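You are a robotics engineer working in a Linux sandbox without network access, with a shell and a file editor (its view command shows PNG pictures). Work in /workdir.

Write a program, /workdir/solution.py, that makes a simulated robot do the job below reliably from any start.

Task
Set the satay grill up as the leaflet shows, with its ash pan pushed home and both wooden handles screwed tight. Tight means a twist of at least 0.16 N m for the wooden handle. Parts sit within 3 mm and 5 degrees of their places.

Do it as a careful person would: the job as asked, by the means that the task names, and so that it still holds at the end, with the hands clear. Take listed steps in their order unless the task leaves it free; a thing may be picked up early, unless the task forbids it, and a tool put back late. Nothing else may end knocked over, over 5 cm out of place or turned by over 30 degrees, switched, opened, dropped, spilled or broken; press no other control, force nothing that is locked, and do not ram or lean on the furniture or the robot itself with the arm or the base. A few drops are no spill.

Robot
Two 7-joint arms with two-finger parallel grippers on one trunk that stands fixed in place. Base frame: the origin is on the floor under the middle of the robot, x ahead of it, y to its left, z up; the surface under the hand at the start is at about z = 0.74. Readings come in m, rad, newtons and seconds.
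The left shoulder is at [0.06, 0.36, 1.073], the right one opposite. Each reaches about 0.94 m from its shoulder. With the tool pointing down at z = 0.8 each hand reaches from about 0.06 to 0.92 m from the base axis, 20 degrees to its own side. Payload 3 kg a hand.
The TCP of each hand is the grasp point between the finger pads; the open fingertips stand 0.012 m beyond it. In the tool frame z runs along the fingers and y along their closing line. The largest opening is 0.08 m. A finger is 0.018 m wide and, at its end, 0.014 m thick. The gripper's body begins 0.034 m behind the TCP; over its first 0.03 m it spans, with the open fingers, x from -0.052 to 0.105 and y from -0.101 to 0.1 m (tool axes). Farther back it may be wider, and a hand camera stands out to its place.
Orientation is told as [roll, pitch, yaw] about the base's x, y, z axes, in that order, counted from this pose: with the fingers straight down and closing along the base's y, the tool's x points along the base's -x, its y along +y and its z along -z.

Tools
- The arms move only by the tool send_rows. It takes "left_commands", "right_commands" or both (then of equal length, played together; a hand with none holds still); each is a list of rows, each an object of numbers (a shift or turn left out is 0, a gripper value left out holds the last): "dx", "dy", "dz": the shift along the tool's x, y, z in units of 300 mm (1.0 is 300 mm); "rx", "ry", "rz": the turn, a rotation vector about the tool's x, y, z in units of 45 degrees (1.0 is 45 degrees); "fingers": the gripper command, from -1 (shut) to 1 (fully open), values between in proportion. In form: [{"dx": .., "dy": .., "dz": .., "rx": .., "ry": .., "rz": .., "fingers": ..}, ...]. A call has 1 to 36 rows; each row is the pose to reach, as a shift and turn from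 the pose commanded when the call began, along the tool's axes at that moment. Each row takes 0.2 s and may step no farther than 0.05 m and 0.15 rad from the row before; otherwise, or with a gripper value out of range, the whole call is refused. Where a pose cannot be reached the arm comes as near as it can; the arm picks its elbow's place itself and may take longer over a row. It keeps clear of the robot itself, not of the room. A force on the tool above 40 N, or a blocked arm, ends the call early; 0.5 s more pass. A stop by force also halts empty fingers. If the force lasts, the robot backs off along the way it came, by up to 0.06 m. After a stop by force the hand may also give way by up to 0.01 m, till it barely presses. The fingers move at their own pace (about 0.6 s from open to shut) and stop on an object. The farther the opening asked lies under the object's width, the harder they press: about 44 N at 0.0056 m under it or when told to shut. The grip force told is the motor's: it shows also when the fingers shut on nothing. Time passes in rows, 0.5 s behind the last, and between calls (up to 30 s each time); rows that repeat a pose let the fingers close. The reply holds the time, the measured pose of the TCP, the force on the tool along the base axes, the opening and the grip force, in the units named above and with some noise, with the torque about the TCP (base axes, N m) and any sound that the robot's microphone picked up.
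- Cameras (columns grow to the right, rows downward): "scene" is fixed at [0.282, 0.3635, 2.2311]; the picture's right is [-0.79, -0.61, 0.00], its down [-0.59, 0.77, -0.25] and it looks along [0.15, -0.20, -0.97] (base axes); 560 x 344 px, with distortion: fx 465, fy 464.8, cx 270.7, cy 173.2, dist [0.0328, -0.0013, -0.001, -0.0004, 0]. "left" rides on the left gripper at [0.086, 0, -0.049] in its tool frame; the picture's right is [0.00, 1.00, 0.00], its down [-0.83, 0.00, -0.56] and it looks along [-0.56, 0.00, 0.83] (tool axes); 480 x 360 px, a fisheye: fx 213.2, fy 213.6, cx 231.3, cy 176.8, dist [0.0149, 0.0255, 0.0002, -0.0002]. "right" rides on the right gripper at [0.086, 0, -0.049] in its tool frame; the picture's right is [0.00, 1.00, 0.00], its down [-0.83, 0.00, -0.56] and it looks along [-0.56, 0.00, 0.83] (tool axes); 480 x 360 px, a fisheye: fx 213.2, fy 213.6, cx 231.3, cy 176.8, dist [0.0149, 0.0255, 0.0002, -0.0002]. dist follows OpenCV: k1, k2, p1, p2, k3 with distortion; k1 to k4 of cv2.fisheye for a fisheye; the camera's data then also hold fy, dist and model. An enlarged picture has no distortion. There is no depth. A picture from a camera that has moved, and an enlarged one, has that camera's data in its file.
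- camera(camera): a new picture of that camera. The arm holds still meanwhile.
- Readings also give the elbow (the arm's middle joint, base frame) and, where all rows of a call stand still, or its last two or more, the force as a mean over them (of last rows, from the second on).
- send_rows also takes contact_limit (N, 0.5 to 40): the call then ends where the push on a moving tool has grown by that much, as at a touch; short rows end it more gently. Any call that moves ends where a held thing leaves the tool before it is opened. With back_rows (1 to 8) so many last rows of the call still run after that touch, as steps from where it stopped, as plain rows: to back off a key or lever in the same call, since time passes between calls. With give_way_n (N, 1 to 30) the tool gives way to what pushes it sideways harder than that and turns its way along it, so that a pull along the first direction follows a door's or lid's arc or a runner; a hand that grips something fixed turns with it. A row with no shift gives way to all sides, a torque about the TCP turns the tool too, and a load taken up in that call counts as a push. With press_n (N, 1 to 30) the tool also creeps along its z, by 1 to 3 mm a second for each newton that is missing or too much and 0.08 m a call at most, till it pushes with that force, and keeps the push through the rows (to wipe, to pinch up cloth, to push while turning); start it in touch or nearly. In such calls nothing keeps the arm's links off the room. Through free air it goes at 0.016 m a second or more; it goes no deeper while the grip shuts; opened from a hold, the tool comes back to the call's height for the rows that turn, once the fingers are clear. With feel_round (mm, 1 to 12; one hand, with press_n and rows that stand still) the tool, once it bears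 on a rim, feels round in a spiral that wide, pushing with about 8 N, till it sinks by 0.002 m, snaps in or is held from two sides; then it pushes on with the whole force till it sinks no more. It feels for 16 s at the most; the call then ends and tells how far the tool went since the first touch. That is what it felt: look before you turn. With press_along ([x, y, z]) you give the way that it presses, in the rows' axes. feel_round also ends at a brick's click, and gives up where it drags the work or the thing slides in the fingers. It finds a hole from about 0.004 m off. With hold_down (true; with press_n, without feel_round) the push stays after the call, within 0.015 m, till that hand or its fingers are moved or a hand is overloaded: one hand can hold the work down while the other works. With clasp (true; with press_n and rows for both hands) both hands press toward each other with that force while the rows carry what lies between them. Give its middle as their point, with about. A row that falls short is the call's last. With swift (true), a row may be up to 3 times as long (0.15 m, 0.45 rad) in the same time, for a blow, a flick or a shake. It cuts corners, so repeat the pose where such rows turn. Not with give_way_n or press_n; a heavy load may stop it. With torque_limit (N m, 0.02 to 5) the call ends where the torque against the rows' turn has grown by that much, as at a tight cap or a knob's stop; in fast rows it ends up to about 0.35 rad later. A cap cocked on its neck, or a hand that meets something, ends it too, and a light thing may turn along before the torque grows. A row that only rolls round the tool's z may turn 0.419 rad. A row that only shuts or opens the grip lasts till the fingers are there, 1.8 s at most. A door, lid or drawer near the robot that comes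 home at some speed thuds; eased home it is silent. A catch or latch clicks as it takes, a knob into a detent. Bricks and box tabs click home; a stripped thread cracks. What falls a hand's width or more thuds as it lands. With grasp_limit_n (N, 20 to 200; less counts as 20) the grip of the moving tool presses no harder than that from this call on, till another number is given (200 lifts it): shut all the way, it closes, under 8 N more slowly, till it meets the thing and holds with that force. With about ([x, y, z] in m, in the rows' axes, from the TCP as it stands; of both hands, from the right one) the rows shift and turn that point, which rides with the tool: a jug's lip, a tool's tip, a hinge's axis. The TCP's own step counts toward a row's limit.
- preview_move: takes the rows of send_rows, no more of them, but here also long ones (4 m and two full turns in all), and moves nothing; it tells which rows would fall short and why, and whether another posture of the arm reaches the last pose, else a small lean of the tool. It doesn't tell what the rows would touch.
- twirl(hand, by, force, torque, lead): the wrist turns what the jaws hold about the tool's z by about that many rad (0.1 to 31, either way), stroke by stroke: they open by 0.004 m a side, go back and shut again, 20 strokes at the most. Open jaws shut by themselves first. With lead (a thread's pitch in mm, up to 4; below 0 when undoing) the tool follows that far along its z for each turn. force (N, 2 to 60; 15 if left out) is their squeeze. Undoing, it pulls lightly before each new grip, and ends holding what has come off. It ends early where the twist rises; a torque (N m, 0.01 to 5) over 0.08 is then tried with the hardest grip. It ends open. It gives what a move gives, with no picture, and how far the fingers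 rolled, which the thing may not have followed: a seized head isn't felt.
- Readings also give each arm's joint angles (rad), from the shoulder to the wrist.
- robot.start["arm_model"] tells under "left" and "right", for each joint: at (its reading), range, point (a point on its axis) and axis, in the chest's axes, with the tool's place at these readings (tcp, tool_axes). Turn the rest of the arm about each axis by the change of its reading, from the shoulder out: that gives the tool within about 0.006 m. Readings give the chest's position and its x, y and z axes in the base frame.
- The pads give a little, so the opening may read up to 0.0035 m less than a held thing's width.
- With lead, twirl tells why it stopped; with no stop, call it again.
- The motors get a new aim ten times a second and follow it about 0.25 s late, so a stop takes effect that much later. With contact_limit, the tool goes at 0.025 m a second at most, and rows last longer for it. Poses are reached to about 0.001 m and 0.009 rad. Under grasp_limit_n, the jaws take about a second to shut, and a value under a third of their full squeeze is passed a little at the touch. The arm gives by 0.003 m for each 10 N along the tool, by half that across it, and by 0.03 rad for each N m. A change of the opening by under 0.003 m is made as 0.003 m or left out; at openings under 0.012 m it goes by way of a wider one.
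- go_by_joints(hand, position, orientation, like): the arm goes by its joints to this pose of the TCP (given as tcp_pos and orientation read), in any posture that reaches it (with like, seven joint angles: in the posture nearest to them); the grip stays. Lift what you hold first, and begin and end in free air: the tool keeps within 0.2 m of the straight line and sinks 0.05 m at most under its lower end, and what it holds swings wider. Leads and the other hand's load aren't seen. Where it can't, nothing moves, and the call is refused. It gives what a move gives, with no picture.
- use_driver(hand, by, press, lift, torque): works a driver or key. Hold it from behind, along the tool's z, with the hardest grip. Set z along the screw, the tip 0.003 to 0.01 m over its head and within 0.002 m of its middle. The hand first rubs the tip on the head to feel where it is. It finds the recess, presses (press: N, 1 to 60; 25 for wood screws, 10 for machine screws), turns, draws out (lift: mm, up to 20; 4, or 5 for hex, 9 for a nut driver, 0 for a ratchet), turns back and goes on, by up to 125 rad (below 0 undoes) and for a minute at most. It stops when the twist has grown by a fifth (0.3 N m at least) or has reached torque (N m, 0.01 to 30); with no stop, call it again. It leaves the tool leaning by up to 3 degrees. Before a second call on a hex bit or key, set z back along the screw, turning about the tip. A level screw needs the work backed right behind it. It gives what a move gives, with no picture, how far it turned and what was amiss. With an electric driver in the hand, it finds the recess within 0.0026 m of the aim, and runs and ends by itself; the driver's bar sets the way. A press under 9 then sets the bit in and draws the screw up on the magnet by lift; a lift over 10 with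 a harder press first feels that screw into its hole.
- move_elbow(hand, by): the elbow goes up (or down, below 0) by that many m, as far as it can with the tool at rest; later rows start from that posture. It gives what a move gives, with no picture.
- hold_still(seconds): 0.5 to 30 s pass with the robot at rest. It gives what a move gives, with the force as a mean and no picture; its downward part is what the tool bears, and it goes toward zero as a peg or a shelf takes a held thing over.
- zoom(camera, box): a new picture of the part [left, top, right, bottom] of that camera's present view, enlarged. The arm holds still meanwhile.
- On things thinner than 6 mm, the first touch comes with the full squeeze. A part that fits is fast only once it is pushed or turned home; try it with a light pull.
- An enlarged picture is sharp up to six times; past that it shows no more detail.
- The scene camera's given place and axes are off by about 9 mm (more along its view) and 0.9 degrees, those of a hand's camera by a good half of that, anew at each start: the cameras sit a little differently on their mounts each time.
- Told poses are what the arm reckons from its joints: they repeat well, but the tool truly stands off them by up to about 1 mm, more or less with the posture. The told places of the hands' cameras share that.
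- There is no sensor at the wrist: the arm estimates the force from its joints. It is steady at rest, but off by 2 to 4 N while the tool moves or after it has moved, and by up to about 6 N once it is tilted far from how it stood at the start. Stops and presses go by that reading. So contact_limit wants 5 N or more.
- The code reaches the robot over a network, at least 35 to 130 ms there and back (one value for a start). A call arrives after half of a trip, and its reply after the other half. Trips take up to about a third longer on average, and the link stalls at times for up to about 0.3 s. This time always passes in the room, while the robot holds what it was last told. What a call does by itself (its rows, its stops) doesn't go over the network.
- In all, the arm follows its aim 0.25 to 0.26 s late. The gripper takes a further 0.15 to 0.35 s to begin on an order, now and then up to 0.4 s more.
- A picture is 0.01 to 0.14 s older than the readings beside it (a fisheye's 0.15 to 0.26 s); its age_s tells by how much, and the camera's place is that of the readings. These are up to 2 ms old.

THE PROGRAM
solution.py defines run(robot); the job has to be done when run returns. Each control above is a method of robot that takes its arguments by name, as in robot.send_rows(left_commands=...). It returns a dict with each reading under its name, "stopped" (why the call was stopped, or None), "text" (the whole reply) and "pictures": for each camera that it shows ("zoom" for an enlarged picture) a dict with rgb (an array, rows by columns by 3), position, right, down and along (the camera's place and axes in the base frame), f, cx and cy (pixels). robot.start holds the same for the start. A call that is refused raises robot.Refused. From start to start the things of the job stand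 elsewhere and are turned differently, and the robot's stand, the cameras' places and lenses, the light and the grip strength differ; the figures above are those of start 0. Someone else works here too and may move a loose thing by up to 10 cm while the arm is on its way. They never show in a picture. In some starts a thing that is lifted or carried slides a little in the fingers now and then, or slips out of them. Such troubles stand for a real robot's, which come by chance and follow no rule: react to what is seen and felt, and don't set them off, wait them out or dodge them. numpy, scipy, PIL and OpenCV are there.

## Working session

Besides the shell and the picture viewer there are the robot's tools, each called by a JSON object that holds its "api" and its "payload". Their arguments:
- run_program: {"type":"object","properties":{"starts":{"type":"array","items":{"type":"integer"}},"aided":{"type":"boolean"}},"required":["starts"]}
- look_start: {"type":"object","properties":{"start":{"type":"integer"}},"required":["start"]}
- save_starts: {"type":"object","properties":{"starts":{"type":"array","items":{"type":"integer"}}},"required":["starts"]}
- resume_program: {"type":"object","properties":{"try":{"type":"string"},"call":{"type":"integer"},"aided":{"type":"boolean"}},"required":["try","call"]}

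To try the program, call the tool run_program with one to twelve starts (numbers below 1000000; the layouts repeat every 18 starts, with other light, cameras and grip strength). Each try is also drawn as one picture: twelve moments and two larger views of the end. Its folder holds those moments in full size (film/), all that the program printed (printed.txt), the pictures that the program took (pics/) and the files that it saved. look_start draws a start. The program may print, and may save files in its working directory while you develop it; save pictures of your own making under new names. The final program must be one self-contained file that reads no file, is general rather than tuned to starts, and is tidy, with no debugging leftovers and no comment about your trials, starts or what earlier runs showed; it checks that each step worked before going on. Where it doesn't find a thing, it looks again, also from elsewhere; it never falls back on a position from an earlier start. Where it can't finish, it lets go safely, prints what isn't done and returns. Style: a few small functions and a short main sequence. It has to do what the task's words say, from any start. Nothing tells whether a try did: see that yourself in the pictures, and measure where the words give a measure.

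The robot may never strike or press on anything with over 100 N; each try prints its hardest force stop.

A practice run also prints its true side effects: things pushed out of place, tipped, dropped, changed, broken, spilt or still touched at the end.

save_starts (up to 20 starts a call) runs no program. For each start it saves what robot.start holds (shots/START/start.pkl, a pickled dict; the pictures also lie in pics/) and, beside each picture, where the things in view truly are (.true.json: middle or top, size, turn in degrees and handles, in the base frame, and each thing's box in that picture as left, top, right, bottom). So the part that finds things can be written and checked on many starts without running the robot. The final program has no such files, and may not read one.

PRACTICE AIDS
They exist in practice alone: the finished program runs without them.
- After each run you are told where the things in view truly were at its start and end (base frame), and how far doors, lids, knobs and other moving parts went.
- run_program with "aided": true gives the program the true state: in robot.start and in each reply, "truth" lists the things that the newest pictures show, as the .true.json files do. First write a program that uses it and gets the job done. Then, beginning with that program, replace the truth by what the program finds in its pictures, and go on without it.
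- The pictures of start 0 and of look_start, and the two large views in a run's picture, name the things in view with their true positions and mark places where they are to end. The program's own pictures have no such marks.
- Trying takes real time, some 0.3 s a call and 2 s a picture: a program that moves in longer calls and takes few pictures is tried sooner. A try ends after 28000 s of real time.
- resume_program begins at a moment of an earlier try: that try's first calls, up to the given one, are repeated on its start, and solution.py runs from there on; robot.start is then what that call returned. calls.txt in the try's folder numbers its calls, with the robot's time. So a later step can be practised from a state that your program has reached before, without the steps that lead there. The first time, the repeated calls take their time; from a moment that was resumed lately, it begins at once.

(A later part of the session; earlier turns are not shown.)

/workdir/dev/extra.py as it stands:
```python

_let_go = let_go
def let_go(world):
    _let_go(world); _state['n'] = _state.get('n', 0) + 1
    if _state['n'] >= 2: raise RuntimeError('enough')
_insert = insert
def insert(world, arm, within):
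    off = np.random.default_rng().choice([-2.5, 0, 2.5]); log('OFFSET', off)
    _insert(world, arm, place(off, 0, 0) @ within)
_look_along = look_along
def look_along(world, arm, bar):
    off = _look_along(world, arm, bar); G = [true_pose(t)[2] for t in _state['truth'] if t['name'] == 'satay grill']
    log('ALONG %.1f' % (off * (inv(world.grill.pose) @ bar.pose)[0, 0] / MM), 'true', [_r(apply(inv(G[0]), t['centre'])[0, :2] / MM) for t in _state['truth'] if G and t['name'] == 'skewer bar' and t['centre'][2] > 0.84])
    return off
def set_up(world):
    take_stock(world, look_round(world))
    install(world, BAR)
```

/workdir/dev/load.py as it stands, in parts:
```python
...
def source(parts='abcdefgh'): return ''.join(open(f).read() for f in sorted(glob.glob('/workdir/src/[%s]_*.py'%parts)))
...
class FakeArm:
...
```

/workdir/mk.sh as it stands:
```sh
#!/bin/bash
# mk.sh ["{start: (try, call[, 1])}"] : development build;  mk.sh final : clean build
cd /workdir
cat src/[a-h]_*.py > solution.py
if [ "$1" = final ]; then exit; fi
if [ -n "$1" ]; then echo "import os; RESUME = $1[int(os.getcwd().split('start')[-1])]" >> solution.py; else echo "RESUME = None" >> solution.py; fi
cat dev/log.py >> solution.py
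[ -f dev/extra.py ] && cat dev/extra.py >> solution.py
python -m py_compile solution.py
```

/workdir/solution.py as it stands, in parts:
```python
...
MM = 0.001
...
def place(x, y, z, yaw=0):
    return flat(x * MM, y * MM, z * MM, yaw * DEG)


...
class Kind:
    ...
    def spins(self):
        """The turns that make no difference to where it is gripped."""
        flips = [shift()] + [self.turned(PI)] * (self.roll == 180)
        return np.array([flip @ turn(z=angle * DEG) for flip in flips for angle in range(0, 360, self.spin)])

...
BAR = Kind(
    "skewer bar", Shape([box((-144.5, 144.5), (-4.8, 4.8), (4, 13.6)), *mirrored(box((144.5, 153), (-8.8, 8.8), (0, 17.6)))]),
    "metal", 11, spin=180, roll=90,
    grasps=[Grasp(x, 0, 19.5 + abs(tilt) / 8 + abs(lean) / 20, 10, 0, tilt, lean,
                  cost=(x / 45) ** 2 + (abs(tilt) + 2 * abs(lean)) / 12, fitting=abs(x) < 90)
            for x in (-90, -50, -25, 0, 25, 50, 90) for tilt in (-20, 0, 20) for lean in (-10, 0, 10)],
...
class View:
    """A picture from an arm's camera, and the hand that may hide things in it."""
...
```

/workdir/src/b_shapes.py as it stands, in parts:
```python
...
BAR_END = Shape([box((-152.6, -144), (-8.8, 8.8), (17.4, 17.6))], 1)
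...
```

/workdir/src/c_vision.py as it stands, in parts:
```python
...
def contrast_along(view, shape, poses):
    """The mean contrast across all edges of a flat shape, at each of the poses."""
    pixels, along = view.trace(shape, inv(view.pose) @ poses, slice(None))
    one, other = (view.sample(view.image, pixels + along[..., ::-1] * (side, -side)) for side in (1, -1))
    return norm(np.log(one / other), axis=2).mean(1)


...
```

```bash
cd /workdir; cat src/f_planning.py
```

```text
# ---------------------------------------------------------------- planning

HOVER = shift(z=0.06)
RELAY_COST = 5


def raised(pose, height):
    return shift(z=max(0, height - pose[2, 3])) @ pose


def before(tools, distance):
    """The poses from which open fingers come down to the tool's poses without sweeping sideways."""
    across, along, poses = tools[..., :3, 1], tools[..., :3, 2], tools.copy()
    poses[..., :3, 3] += distance * unit((0, 0, 1) - across[..., 2:] * (across + across[..., 2:] * along))
    return poses


def misgivings(arm, tools):
    """What speaks against poses near those at which a step went wrong."""
    return 2 * sum(abs(tools - pose).max((-1, -2)) < 0.08 for pose in arm.mishaps)


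def find_way(arm, start, target, relief, cloud, other, lowest=0.06):
    """The lowest way for the hand and its load that keeps clear of all and of the other arm."""
    if relief.crowding(cloud, target) == np.inf:
        return None
    for height, long_way in product(TABLE + np.arange(lowest, 0.32, 0.025), (False, True)):
        a, b = raised(start, height), raised(target, height)
        across = [a, *sweep(a, b, long_way)]
        if relief.crowding(cloud, [a, b]).max() > 0.3:
            continue
        path = [*straight(start, a), *across, b, *straight(b, target)]
        posture = arm.posture(path)
        smooth, ease = abs(np.diff(posture.joints, axis=0)).max() < 0.6, posture.ease(relief)
        if (smooth and ease.min() >= min(0, ease[0]) and apart(posture.balls, other).min() > 0.025
                and relief.crowding(cloud, across).max() <= 0.3):
            return path
    return None


@dataclass
class Move:
    """One hand takes a thing from one pose to another, which may be its seat."""
    thing: Thing
    arm: Arm
    grasp: Grasp
    start: np.ndarray
    end: np.ndarray
    seat: np.ndarray = None


@dataclass
class Stroke:
    """One hand draws a thing along the table to the end pose, with the tool at these poses."""
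    thing: Thing
    arm: Arm
    tools: np.ndarray
    end: np.ndarray
    seat = None


class World:
    """What is known of the table, and what the arms can do there."""

    def __init__(self, link):
        self.link, self.arms = link, [Arm(link, "left", 1), Arm(link, "right", -1)]
        self.things, self.heaps, self.top = [], np.zeros(CELLS.shape[:2]), None
        self.fallen = []    # the things that slipped, each at the pose where it left the fingers
        self.variations = cycle([(0, 0.03, 0), (-0.03, 0.07, 0), (-0.02, -0.01, 0.02)])

    def all(self, kind):
        return [thing for thing in self.things if thing.kind is kind]

    @property
    def grill(self):
        return self.all(GRILL)[0]

    def loose(self, kind):
        return [thing for thing in self.all(kind) if thing.seat is None]

    def free_seats(self, kind):
        taken = [thing.seat for thing in self.all(kind)]
        return [seat for seat in kind.seats if not any(seat is other for other in taken)]

    def hints(self, kind):
        """The poses round which to seek a thing of that kind."""
        return ([thing.pose for thing in self.loose(kind) + self.fallen if thing.kind is kind]
                + [self.grill.pose @ seat for seat in self.free_seats(kind)])

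    def whole_grill(self):
        return [thing for thing in self.things if thing.kind is GRILL or thing.seat is not None]

    def strays(self):
        """The loose things that lie in the grill, on it or against it."""
        floors = Relief(self.whole_grill(), 0 * self.heaps).floors[0]
        clouds = {thing: apply(thing.pose, thing.kind.shape.cloud) for kind in LEAFLET_ORDER for thing in self.loose(kind)}
        return [thing for thing, cloud in clouds.items() if (values_at(floors, cloud[cloud[:, 2] > TABLE + 0.05], MM) > 30).any()]

    def put_grill(self, pose):
        change = pose @ inv(self.grill.pose)
        for thing in self.whole_grill():
            thing.pose = change @ thing.pose

    def others(self, *things):
        return [thing for thing in self.things if thing not in things]

    def blocks(self, thing):
        """What may hide a thing from a camera."""
        loads = {arm.load: arm.pose @ arm.held for arm in self.arms if arm.load}
        bodies = [(other.kind.shape, loads.get(other, other.pose)) for other in self.others(thing)]
        return bodies + [(arm.hand, arm.pose) for arm in self.arms]

    def relief(self, *without):
        return Relief(self.others(*without), self.heaps)

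    def other_arm(self, arm):
        return self.arms[arm is self.arms[0]]

    def strain(self, arm, tools, relief):
        """How much speaks against each pose for the arm; without end where it is out of reach."""
        posture = arm.posture(tools)
        ease = posture.ease(relief)
        fine = (ease > 0.1) & (apart(posture.balls, self.other_arm(arm).parked_balls) > 0.03)
        return np.where(fine, 3 * (1 - ease) ** 2 + posture.span ** 2 + misgivings(arm, tools), np.inf)

    def holds(self, kind, poses, relief, approach=HOVER, taking=False):
        """What speaks against holding a thing, by arm, pose, spin and grasp."""
        if len(poses) > 60:
            return in_batches(lambda some: self.holds(kind, some, relief, approach, taking), poses, axis=1)
        total = np.full((2, len(poses), len(kind.spins), len(kind.grasps)), np.inf)
        for grasp, costs in zip(kind.grasps, np.moveaxis(total, -1, 0)):
            hand, tools = hand_shape(grasp.opening), np.array(poses)[:, None] @ kind.spins @ (grasp.taking if taking else grasp.pose)
            stages = np.array([tools, before(tools, 0.06) if taking else approach @ tools])
            corners = apply(stages, np.vstack(hand.solids))
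            worth = (corners[..., 2] > TABLE + (values_at(self.heaps, corners) + 3) * MM).all((0, -1)) & (tools[..., 2, 2] < 0.1)
            for arm, cost in zip(self.arms, costs):
                cost[worth] = self.strain(arm, stages[:, worth], relief).max(0)
            worth = np.isfinite(costs).any(0)
            costs[:, worth] += grasp.cost + relief.crowding(hand.cloud, tools[worth])
        return total

    def seat_holds(self, kind, seat, relief):
        entry = self.grill.pose @ place(*kind.entry) @ inv(self.grill.pose)
        costs = self.holds(kind, [self.grill.pose @ seat], relief, entry)
        return np.where([grasp.fitting for grasp in kind.grasps], costs, np.inf)

    def supports(self, cloud, poses):
        return values_at(cv2.erode(self.top, disc(5)), apply(poses, cloud[::10])).all(1)

    def spots(self, kind, relief):
        """Free places where a thing can be put down for a while."""
        turned = [turn(z=yaw * DEG) @ rest for rest in kind.rests for yaw in range(0, kind.period_on(rest), 30)]
        poses = np.array([shift(x, y, TABLE) @ pose for x in np.arange(0.4, 0.85, 0.05)
                          for y in np.arange(-0.5, 0.6, 0.05) for pose in turned]).reshape(-1, 4, 4)
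        poses = poses[self.supports(kind.shape.cloud, poses)]
        return list(poses[relief.crowding(kind.shape.cloud, poses, 4 * MM) == 0])

    def workable(self, thing, relief, starts, ends, poses, seats):
        """The best pair of holds between which there is a way, as a move with its cost."""
        kind, best = thing.kind, np.argsort((starts.min(2, keepdims=True) + ends).min((0, 2, 3)))[:40]
        total = starts[:, :, :, None, :] + ends[:, best, None, :, :]
        order = np.argsort(total, axis=None)[:40]
        for a, p, first, last, g in zip(*np.unravel_index(order[np.isfinite(total.flat[order])], total.shape)):
            arm, grasp = self.arms[a], kind.grasps[g]
            move = Move(thing, arm, grasp, thing.pose @ kind.spins[first], poses[best[p]] @ kind.spins[last], seats[best[p]])
            cloud = np.vstack([hand_shape(round(grasp.width)).cloud, apply(inv(grasp.pose), kind.shape.cloud)])
            if find_way(arm, HOVER @ move.start @ grasp.pose, self.entry(move) @ grasp.pose, relief, cloud,
                        self.other_arm(arm).parked_balls):
                return total[a, p, first, last, g], move
        return np.inf, None

    def entry(self, move):
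        """The pose from which the thing goes straight to the move's end."""
        if move.seat is None:
            return shift(z=0.03) @ move.end
        return self.grill.pose @ place(*move.thing.kind.entry) @ inv(self.grill.pose) @ move.end

    def next_move(self, thing):
        """The move that takes a thing to a seat, or else to a spot on its way there."""
        kind, relief, seats = thing.kind, self.relief(thing), self.free_seats(thing.kind)
        starts = self.holds(kind, [thing.pose], relief, taking=True)
        ends = np.concatenate([self.seat_holds(kind, seat, relief) for seat in seats], 1)
        direct = self.workable(thing, relief, starts, ends, [self.grill.pose @ seat for seat in seats], seats)
        if direct[0] < 2 * RELAY_COST or not np.isfinite(starts).any():
            return direct
        spots = self.spots(kind, relief) + [self.grill.pose @ RING] * (kind is HANDLE and bool(self.free_seats(POT)))
        if not spots:
            return direct
        stops, onward = self.holds(kind, spots, relief), ends.min((1, 2), keepdims=True)
        for _ in range(2):
            rest = (stops + onward).min((0, 2, 3), keepdims=True) + RELAY_COST
            onward = np.minimum(onward, (stops + rest).min((1, 2), keepdims=True))
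        detour = norm(np.array(spots)[:, :2, 3] - self.grill.pose[:2, 3], axis=1)[:, None, None]
        relayed = self.workable(thing, relief, starts, stops + rest + detour, spots, [None] * len(spots))
        return min(direct, relayed, key=lambda found: found[0])

    def move_away(self, things, coming):
        """A move that takes the first thing that can be moved out of the way of what is coming."""
        points = np.vstack([apply(other.pose, other.kind.shape.cloud[::10]) for other in coming])
        for thing in things:
            kind, now, later = thing.kind, self.relief(thing), Relief(self.others(thing) + coming, self.heaps)
            if spots := [spot for spot in self.spots(kind, now) if gap(spot, thing.pose)[0] > 0.04]:
                room = cdist(np.array(spots)[:, :3, 3], points).min(1) - kind.shape.radius
                ends = self.holds(kind, spots, later) + 30 * (0.1 - room).clip(0)[:, None, None]
                starts = self.holds(kind, [thing.pose], now, taking=True)
                if move := self.workable(thing, now, starts, ends, spots, [None] * len(spots))[1]:
                    return move
        return None

    def plan_move(self, kind):
        """The best move toward a seat for a thing of that kind, or else one that makes room for it."""
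        strays = self.strays()
        if strays and strays[0].kind is not kind and (move := self.move_away(strays, [self.grill])):
            return move
        things = [thing for thing in strays if thing.kind is kind] or self.loose(kind)
        if move := min(map(self.next_move, things), key=lambda found: found[0])[1]:
            return move
        stuck = things[0]
        if as_handled(stuck) is not stuck and (stroke := plan_slide(self, stuck)):
            return stroke
        coming = [stuck] + [Thing(kind, self.grill.pose @ place(*kind.entry) @ seat) for seat in self.free_seats(kind)]
        room = apply(np.array([thing.pose for thing in coming]), kind.shape.cloud).reshape(-1, 3)
        gaps = {other: cdist(apply(other.pose, other.kind.shape.cloud[::5]), room).min()
                for later in LEAFLET_ORDER for other in self.loose(later) if other is not stuck}
        return self.move_away(sorted((other for other in gaps if gaps[other] < 0.1), key=gaps.get), coming)


# ---------------------------------------------------------------- planning to slide the shield

PRESSES = FLAT_SHIELD.spins[:, None] @ [grasp.pose for grasp in FLAT_SHIELD.grasps]


def as_handled(thing):
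    """A shield that lies on the table is too wide to grip; the open fingertips press on it instead."""
    if thing.kind is SHIELD and thing.middle[2] < TABLE + 0.02:
        return Thing(FLAT_SHIELD, flat(*thing.middle[:2], TABLE, yaw_of(thing.pose)))
    return thing


def press_costs(world, poses, relief):
    """What speaks against pressing on the flat shield, where the table bears it: by arm, pose, spin and grasp."""
    tools = poses[:, None, None] @ PRESSES
    borne = values_at(world.top, apply(tools, FINGERTIPS.sketch[::10])).all(-1)
    return np.where(borne, world.holds(FLAT_SHIELD, poses, relief), np.inf)


def plan_stroke(world, shield, end, relief):
    """The stroke that draws the flat shield straight to a place, if there is one. It may rub along what it touches at first."""
    start = max(as_handled(shield).pose @ FLAT_SHIELD.spins, key=lambda pose: pose[:2, 0] @ end[:2, 0])
    path = np.array([start, *straight(start, end, 0.015, 0.06)])
    overlaps = (values_at(relief.floors[0], apply(path, FLAT_SHIELD.shape.cloud), MM) > 3).sum(1)
    if gap(start, end)[1] > 0.65 or (overlaps > 2 * np.minimum.accumulate(overlaps)).any():
        return None
    costs = press_costs(world, path, relief).max(1)
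    arm, spin, grasp = np.unravel_index(costs.argmin(), costs.shape)
    return Stroke(shield, world.arms[arm], path @ PRESSES[spin, grasp], end @ SHIELD.rests[0]) if costs.min() < np.inf else None


def plan_slide(world, shield):
    """The next stroke on the flat shield's way to jut out over the table's front edge, where a finger gets under it."""
    relief, edge = world.relief(shield), CELLS[world.top.argmax(0), range(CELLS.shape[1])][world.top.any(0)]
    poses = np.array([flat(x + inward, y, TABLE, yaw * DEG) for inward in np.arange(0.028, 0.45, 0.04)
                      for x, y in edge[25:-25:13] for yaw in range(0, 180, 15)])
    poses = poses[relief.crowding(FLAT_SHIELD.shape.cloud[::5], poses, 4 * MM) <= 1]
    poses = np.array([as_handled(shield).pose, *poses[press_costs(world, poses, relief).min((0, 2, 3)) < np.inf]])
    seat = world.seat_holds(SHIELD, SHIELD.seats[0], relief).min((1, 2), keepdims=True)
    finish = np.r_[np.inf, (world.holds(SHIELD, poses[1:] @ SHIELD.rests[0], relief, taking=True) + seat).min((0, 2, 3))]
    marks = np.c_[poses[:, :2, 3], 0.2 * poses[:, :1, 0] * poses[:, :2, 0]]
    steps = cdist(marks, marks)
    steps *= steps < np.c_[[0.12] + [0.07] * (len(poses) - 1)]
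    for _ in range(40):
        costs, previous = dijkstra(steps, indices=0, return_predecessors=True)
        stop = np.argmin(10 * costs + finish)
        while stop:
            if stroke := plan_stroke(world, shield, poses[stop], relief):
                return stroke
            steps[0, stop], stop = 0, previous[stop]
    return None


# ---------------------------------------------------------------- planning to carry the grill

# Grips come in sets for opposite walls and, last, for the two handles; either hand may take either set of a pair.
GRIPS = [[Grasp(side * x, side * y, 100 + abs(tilt) / 10, 3, yaw, tilt, cost=abs(tilt) / 30) for yaw in yaws for tilt in (0, -30, 30)]
         for x, y, yaws in [(138.5, 0, (90, -90))] + [(x, y, (0, 180)) for x in (70, 90) for y in (-50.5, 50.5)] for side in (1, -1)]
GRIPS += [[Grasp(side * 197, 0, 116, 32, yaw, cost=2, play=14) for yaw in range(30, 360, 60)] for side in (1, -1)]
GRIP_POSES = np.array([[grip.pose for grip in grips] for grips in GRIPS])
CARRY_COST, UNWORKABLE = 6, 40


@dataclass
class Carry:
    """Both hands take the grill with these grips and carry it through these poses."""
    grips: list
    path: np.ndarray


def two_hand_costs(world, poses, relief):
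    """What speaks against holding the grill: by pose, and by pair of sets, left grip and right grip."""
    hand, own = hand_shape(14).cloud, Relief(world.whole_grill(), 0 * world.heaps)
    fixed = np.array([[grip.cost + own.crowding(hand_shape(grip.opening).cloud, world.grill.pose @ grip.pose)[0]
                       for grip in grips] for grips in GRIPS])
    if world.free_seats(HANDLE):
        fixed[-2:] = np.inf
    opposite = np.arange(len(GRIPS)) ^ 1
    postures, costs = [], []
    for arm, walls in zip(world.arms, (slice(None), opposite)):
        tools = poses[:, None, None] @ GRIP_POSES[walls]
        postures.append(arm.posture(tools))
        ease = postures[-1].ease(relief)
        cost = np.where(ease > 0.15, 3 * (1 - ease) ** 2 + fixed[walls] + misgivings(arm, tools), np.inf)
        cost[np.isfinite(cost)] += relief.crowding(hand[::2], tools[np.isfinite(cost)])
        costs.append(cost)
    (left, right), total = postures, costs[0][..., None] + costs[1][..., None, :]
    pose, wall, a, b = fine = np.nonzero(np.isfinite(total))
    ones, others = left.balls[pose, wall, a], right.balls[pose, wall, b]
    room = np.minimum(apart(ones, others), apart(ones[:, BULKY], others[:, BULKY]) - 0.03)
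    total[fine] += np.where(room > 0.03, 60 * (0.06 - room).clip(0), np.inf)
    return total.reshape(len(poses), -1)


def plan_carry(world, start, end, relief):
    """The easiest carry between two poses, if there is one."""
    steps = np.array([start, *straight(start, end, 0.012, 0.05)])
    cloud = np.vstack([apply(inv(world.grill.pose) @ thing.pose, thing.kind.shape.cloud) for thing in world.whole_grill()])
    for lift in (0.015, 0.035, 0.06):
        path = shift(z=lift) @ steps
        if relief.crowding(cloud, path).max() <= 1:
            costs = two_hand_costs(world, np.array([start, *path[::3], end]), relief).max(0)
            wall, a, b = np.unravel_index(costs.argmin(), (len(GRIPS), 6, 6))
            return Carry([GRIPS[wall][a], GRIPS[wall ^ 1][b]], path) if costs.min() < np.inf else None
    return None


def free_grill_poses(world, yaws, step, relief):
    poses = np.array([flat(x, y, TABLE, yaw * DEG) for x in np.arange(0.5, 0.8, step)
                      for y in np.arange(-0.1, 0.26, step) for yaw in yaws])
    cloud = GRILL.shape.cloud
    poses = poses[world.supports(cloud[cloud[:, 2] < 0.03], poses)]
    return poses[relief.crowding(cloud, poses, 4 * MM) <= 1]


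def seat_costs(world, poses, kind, seat, relief):
    """For each pose of the grill: what speaks against fitting a thing there, with a plain grasp."""
    tools = np.array([seat @ spin @ grasp.pose for spin in kind.spins for grasp in kind.grasps if not grasp.cost])
    slack = np.max([arm.posture(poses[:, None] @ tools).slack for arm in world.arms], (0, 2))
    crowding = relief.crowding(kind.shape.cloud[::3], poses @ place(*kind.entry) @ seat)
    return (np.where(slack > 0.2, 3 * (1 - slack) ** 2, np.inf) + crowding).clip(max=UNWORKABLE)


def pick_costs(world, poses, thing, relief, grill):
    """For each pose of the grill: what speaks against picking a loose thing up."""
    kind, into = thing.kind, world.grill.pose @ inv(poses)
    costs, best = world.holds(kind, [thing.pose], relief, taking=True)[:, 0], np.full(len(poses), 1.0 * UNWORKABLE)
    for hold in zip(*np.unravel_index(np.argsort(costs, axis=None)[:np.isfinite(costs).sum()], costs.shape)):
        arm, spin, grasp = world.arms[hold[0]], kind.spins[hold[1]], kind.grasps[hold[2]]
        tool, hand = thing.pose @ spin @ grasp.taking, hand_shape(grasp.opening).cloud
        low = hand[apply(tool, hand)[:, 2] < TABLE + 0.16][::2]
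        worse = (best > costs[hold]) & (arm.posture(tool).ease(grill, into) > 0.15)
        best[worse] = np.minimum(best[worse], costs[hold] + grill.crowding(low, into[worse] @ tool))
    return best + UNWORKABLE * (grill.crowding(kind.shape.cloud[::3], into @ thing.pose, 4 * MM) > 1)


def awkwardness(world, poses):
    """For each pose of the grill: what speaks against the free seats, and against each loose thing."""
    seats, picks = np.zeros(len(poses)), {}
    for rank, kind in enumerate(LEAFLET_ORDER):
        fitted = [Thing(other, world.grill.pose @ seat)
                  for other in LEAFLET_ORDER[:rank + (len(kind.seats) > 1)] for seat in world.free_seats(other)]
        grill = Relief(world.whole_grill() + fitted, 0 * world.heaps)
        later = Relief([thing for other in LEAFLET_ORDER[rank + 1:] for thing in world.loose(other)], world.heaps)
        seats += sum(seat_costs(world, poses, kind, seat, later) for seat in world.free_seats(kind))
        picks.update({thing: pick_costs(world, poses, as_handled(thing), later, grill) for thing in world.loose(kind)})
    return seats, picks


def grill_plans(world):
    """Places for the grill, the most promising first: the carries that lead there, and the things that it would hem in."""
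    here, relief = world.grill.pose, world.relief(*world.whole_grill())
    ends = np.array([here, *free_grill_poses(world, (-100, -90, -80), 0.015, relief)])
    poses = np.array([*ends, *free_grill_poses(world, (-15, 0, 15, 90, 165, 180, 195), 0.03, relief)])
    seats, picks = awkwardness(world, ends)
    finish = seats + 5 * UNWORKABLE * (ends[:, 1, 0] > -0.8)
    finish += sum(cost * (1 + (cost[0] >= UNWORKABLE) / 2) for cost in picks.values())
    holds = in_batches(lambda some: two_hand_costs(world, some, relief), poses, 150)
    legs = np.array([(hold + holds).min(1) for hold in holds]) / 2 + CARRY_COST
    legs += 10 * norm(poses[:, None, :2, 3] - poses[:, :2, 3], axis=2)
    legs[poses[:, :2, 0] @ poses[:, :2, 0].T < -0.3] = np.inf
    for _ in range(50):
        costs, previous = dijkstra(np.where(np.isfinite(legs), legs, 0), indices=0, return_predecessors=True)
        stop = last = np.argmin(costs[:len(ends)] + finish)
        if costs[last] + finish[last] == np.inf:
            return
        carries = []
        while stop and (carry := plan_carry(world, poses[previous[stop]], poses[stop], relief)):
            carries.insert(0, carry)
            stop = previous[stop]
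        if stop:
            legs[previous[stop], stop] = np.inf
            continue
        yield carries, [thing for thing, cost in picks.items() if cost[last] >= UNWORKABLE > cost[0]]
        finish[abs(ends - ends[last]).max((1, 2)) < 0.02] = np.inf
    yield [], []


def pretend(move):
    move.thing.pose, move.thing.seat = move.end, move.seat
    return move


def rehearse(world, kinds, carries, hemmed_in):
    """Plays a plan through in thought. Gives how many of the kinds it leaves undone, and the moves that clear its way."""
    saved = [(thing.pose, thing.seat) for thing in world.things]
    way = [Thing(GRILL, pose) for carry in carries for pose in carry.path[::-3]]
    clearing = [pretend(move) for thing in hemmed_in if (move := world.move_away([thing], way))]
    if carries:
        world.put_grill(on_table(carries[-1].path[-1]))
    for _ in range(20):
        undone = [kind for kind in kinds if world.free_seats(kind)]
        if not (undone and (move := world.plan_move(undone[0]))):
            break
        pretend(move)
    for thing, state in zip(world.things, saved):
        thing.pose, thing.seat = state
    return len(undone), clearing


def plan_grill(world, kinds):
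    """The moves and carries after which things of these kinds can all be fitted, or else the most of them."""
    plans = []
    for carries, hemmed_in in islice(grill_plans(world), 10):
        plans.append((*rehearse(world, kinds, carries, hemmed_in), carries))
        if not plans[-1][0]:
            break
    return min(plans, key=lambda plan: plan[0])[1:]
```

```bash
cd /workdir; cat > /tmp/w10.py <<'E'
exec(open('/workdir/dev/load.py').read()); exec(source('abcdefg'))
C=pickle.load(open('/tmp/along.pkl','rb')); errs=[]; cs=[]
for run,f,g,pic,P,h,true in C:
    a=FakeArm('left'); v=View(pic,a); a.mount_error=inv(v.told)@P
    tries = BAR.spins[0] @ [place(x / 5, y / 2, 0) for x in range(-30, 31) for y in range(-3, 4)]
    contrast = contrast_along(v, BAR_END, f['init'] @ tries); errs.append(tries[contrast.argmax(),0,3]/MM-true); cs.append(contrast.max())
print(np.round([np.mean(errs),np.std(errs),np.min(errs),np.max(errs),min(cs)],2))
E
python /tmp/w10.py; mv dev/extra.py dev/bars_test.py; ./mk.sh final; python -m py_compile solution.py; python -m pyflakes solution.py 2>&1 | head; wc solution.py; tail -25 solution.py; awk 'length>130' solution.py | wc -l; cat tools/acc.py
```

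```text
[ 0.    0.63 -1.06  1.61  0.86]
python3.13: No module named pyflakes
 1871 11197 91015 solution.py
        if share < SEEN:
            raise Trouble("the grill is no longer where it was")
        view.correction = world.grill.pose @ inv(pose)
    check_fitted(world, views)


def set_up(world):
    take_stock(world, look_round(world))
    for kinds in (LEAFLET_ORDER[:4], LEAFLET_ORDER[4:]):
        if any(map(world.free_seats, kinds)) and not world.strays():
            bring_grill_near(world, kinds)
        for kind in kinds:
            install(world, kind)
    inspect(world)


def run(robot):
    world = World(Link(robot))
    for _ in range(14):
        try:
            return set_up(world)
        except Trouble as trouble:
            print(trouble)
            let_go(world)
    print("not done:", ", ".join(kind.name for kind in LEAFLET_ORDER if world.free_seats(kind)) or "the last check")
3
exec(open('/workdir/dev/load.py').read()); exec(source('ab'))
for run in sys.argv[1:]:
    try: TT=pickle.load(open(f'/workdir/runs/{run}/truths.pkl','rb'))
    except Exception: continue
    if not TT: continue
    calls=sorted(TT); G=None; out={}
    for c in calls:
        g=[t for t in TT[c] if t['name']=='satay grill']
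        if not g: continue
        G=true_pose(g[0])[2]
        for t in TT[c]:
            n,K,P=true_pose(t)
            if K in (None,GRILL,BLOCK): continue
            p=apply(inv(G),t['centre'])[0]
            for i,s in enumerate(K.seats):
                d=(p-apply(s,K.shape.middle)[0])/MM
                if norm(d)<9: out[(LEAFLET_ORDER.index(K),n,i)]=d
    print(run[4:], ' '.join('%s%s(%.0f %.0f %.0f)'%('!!' if norm(d)>2.4 else '',k[1][:3],*d) for k,d in sorted(out.items()) if norm(d)>1.4), len(out))
```

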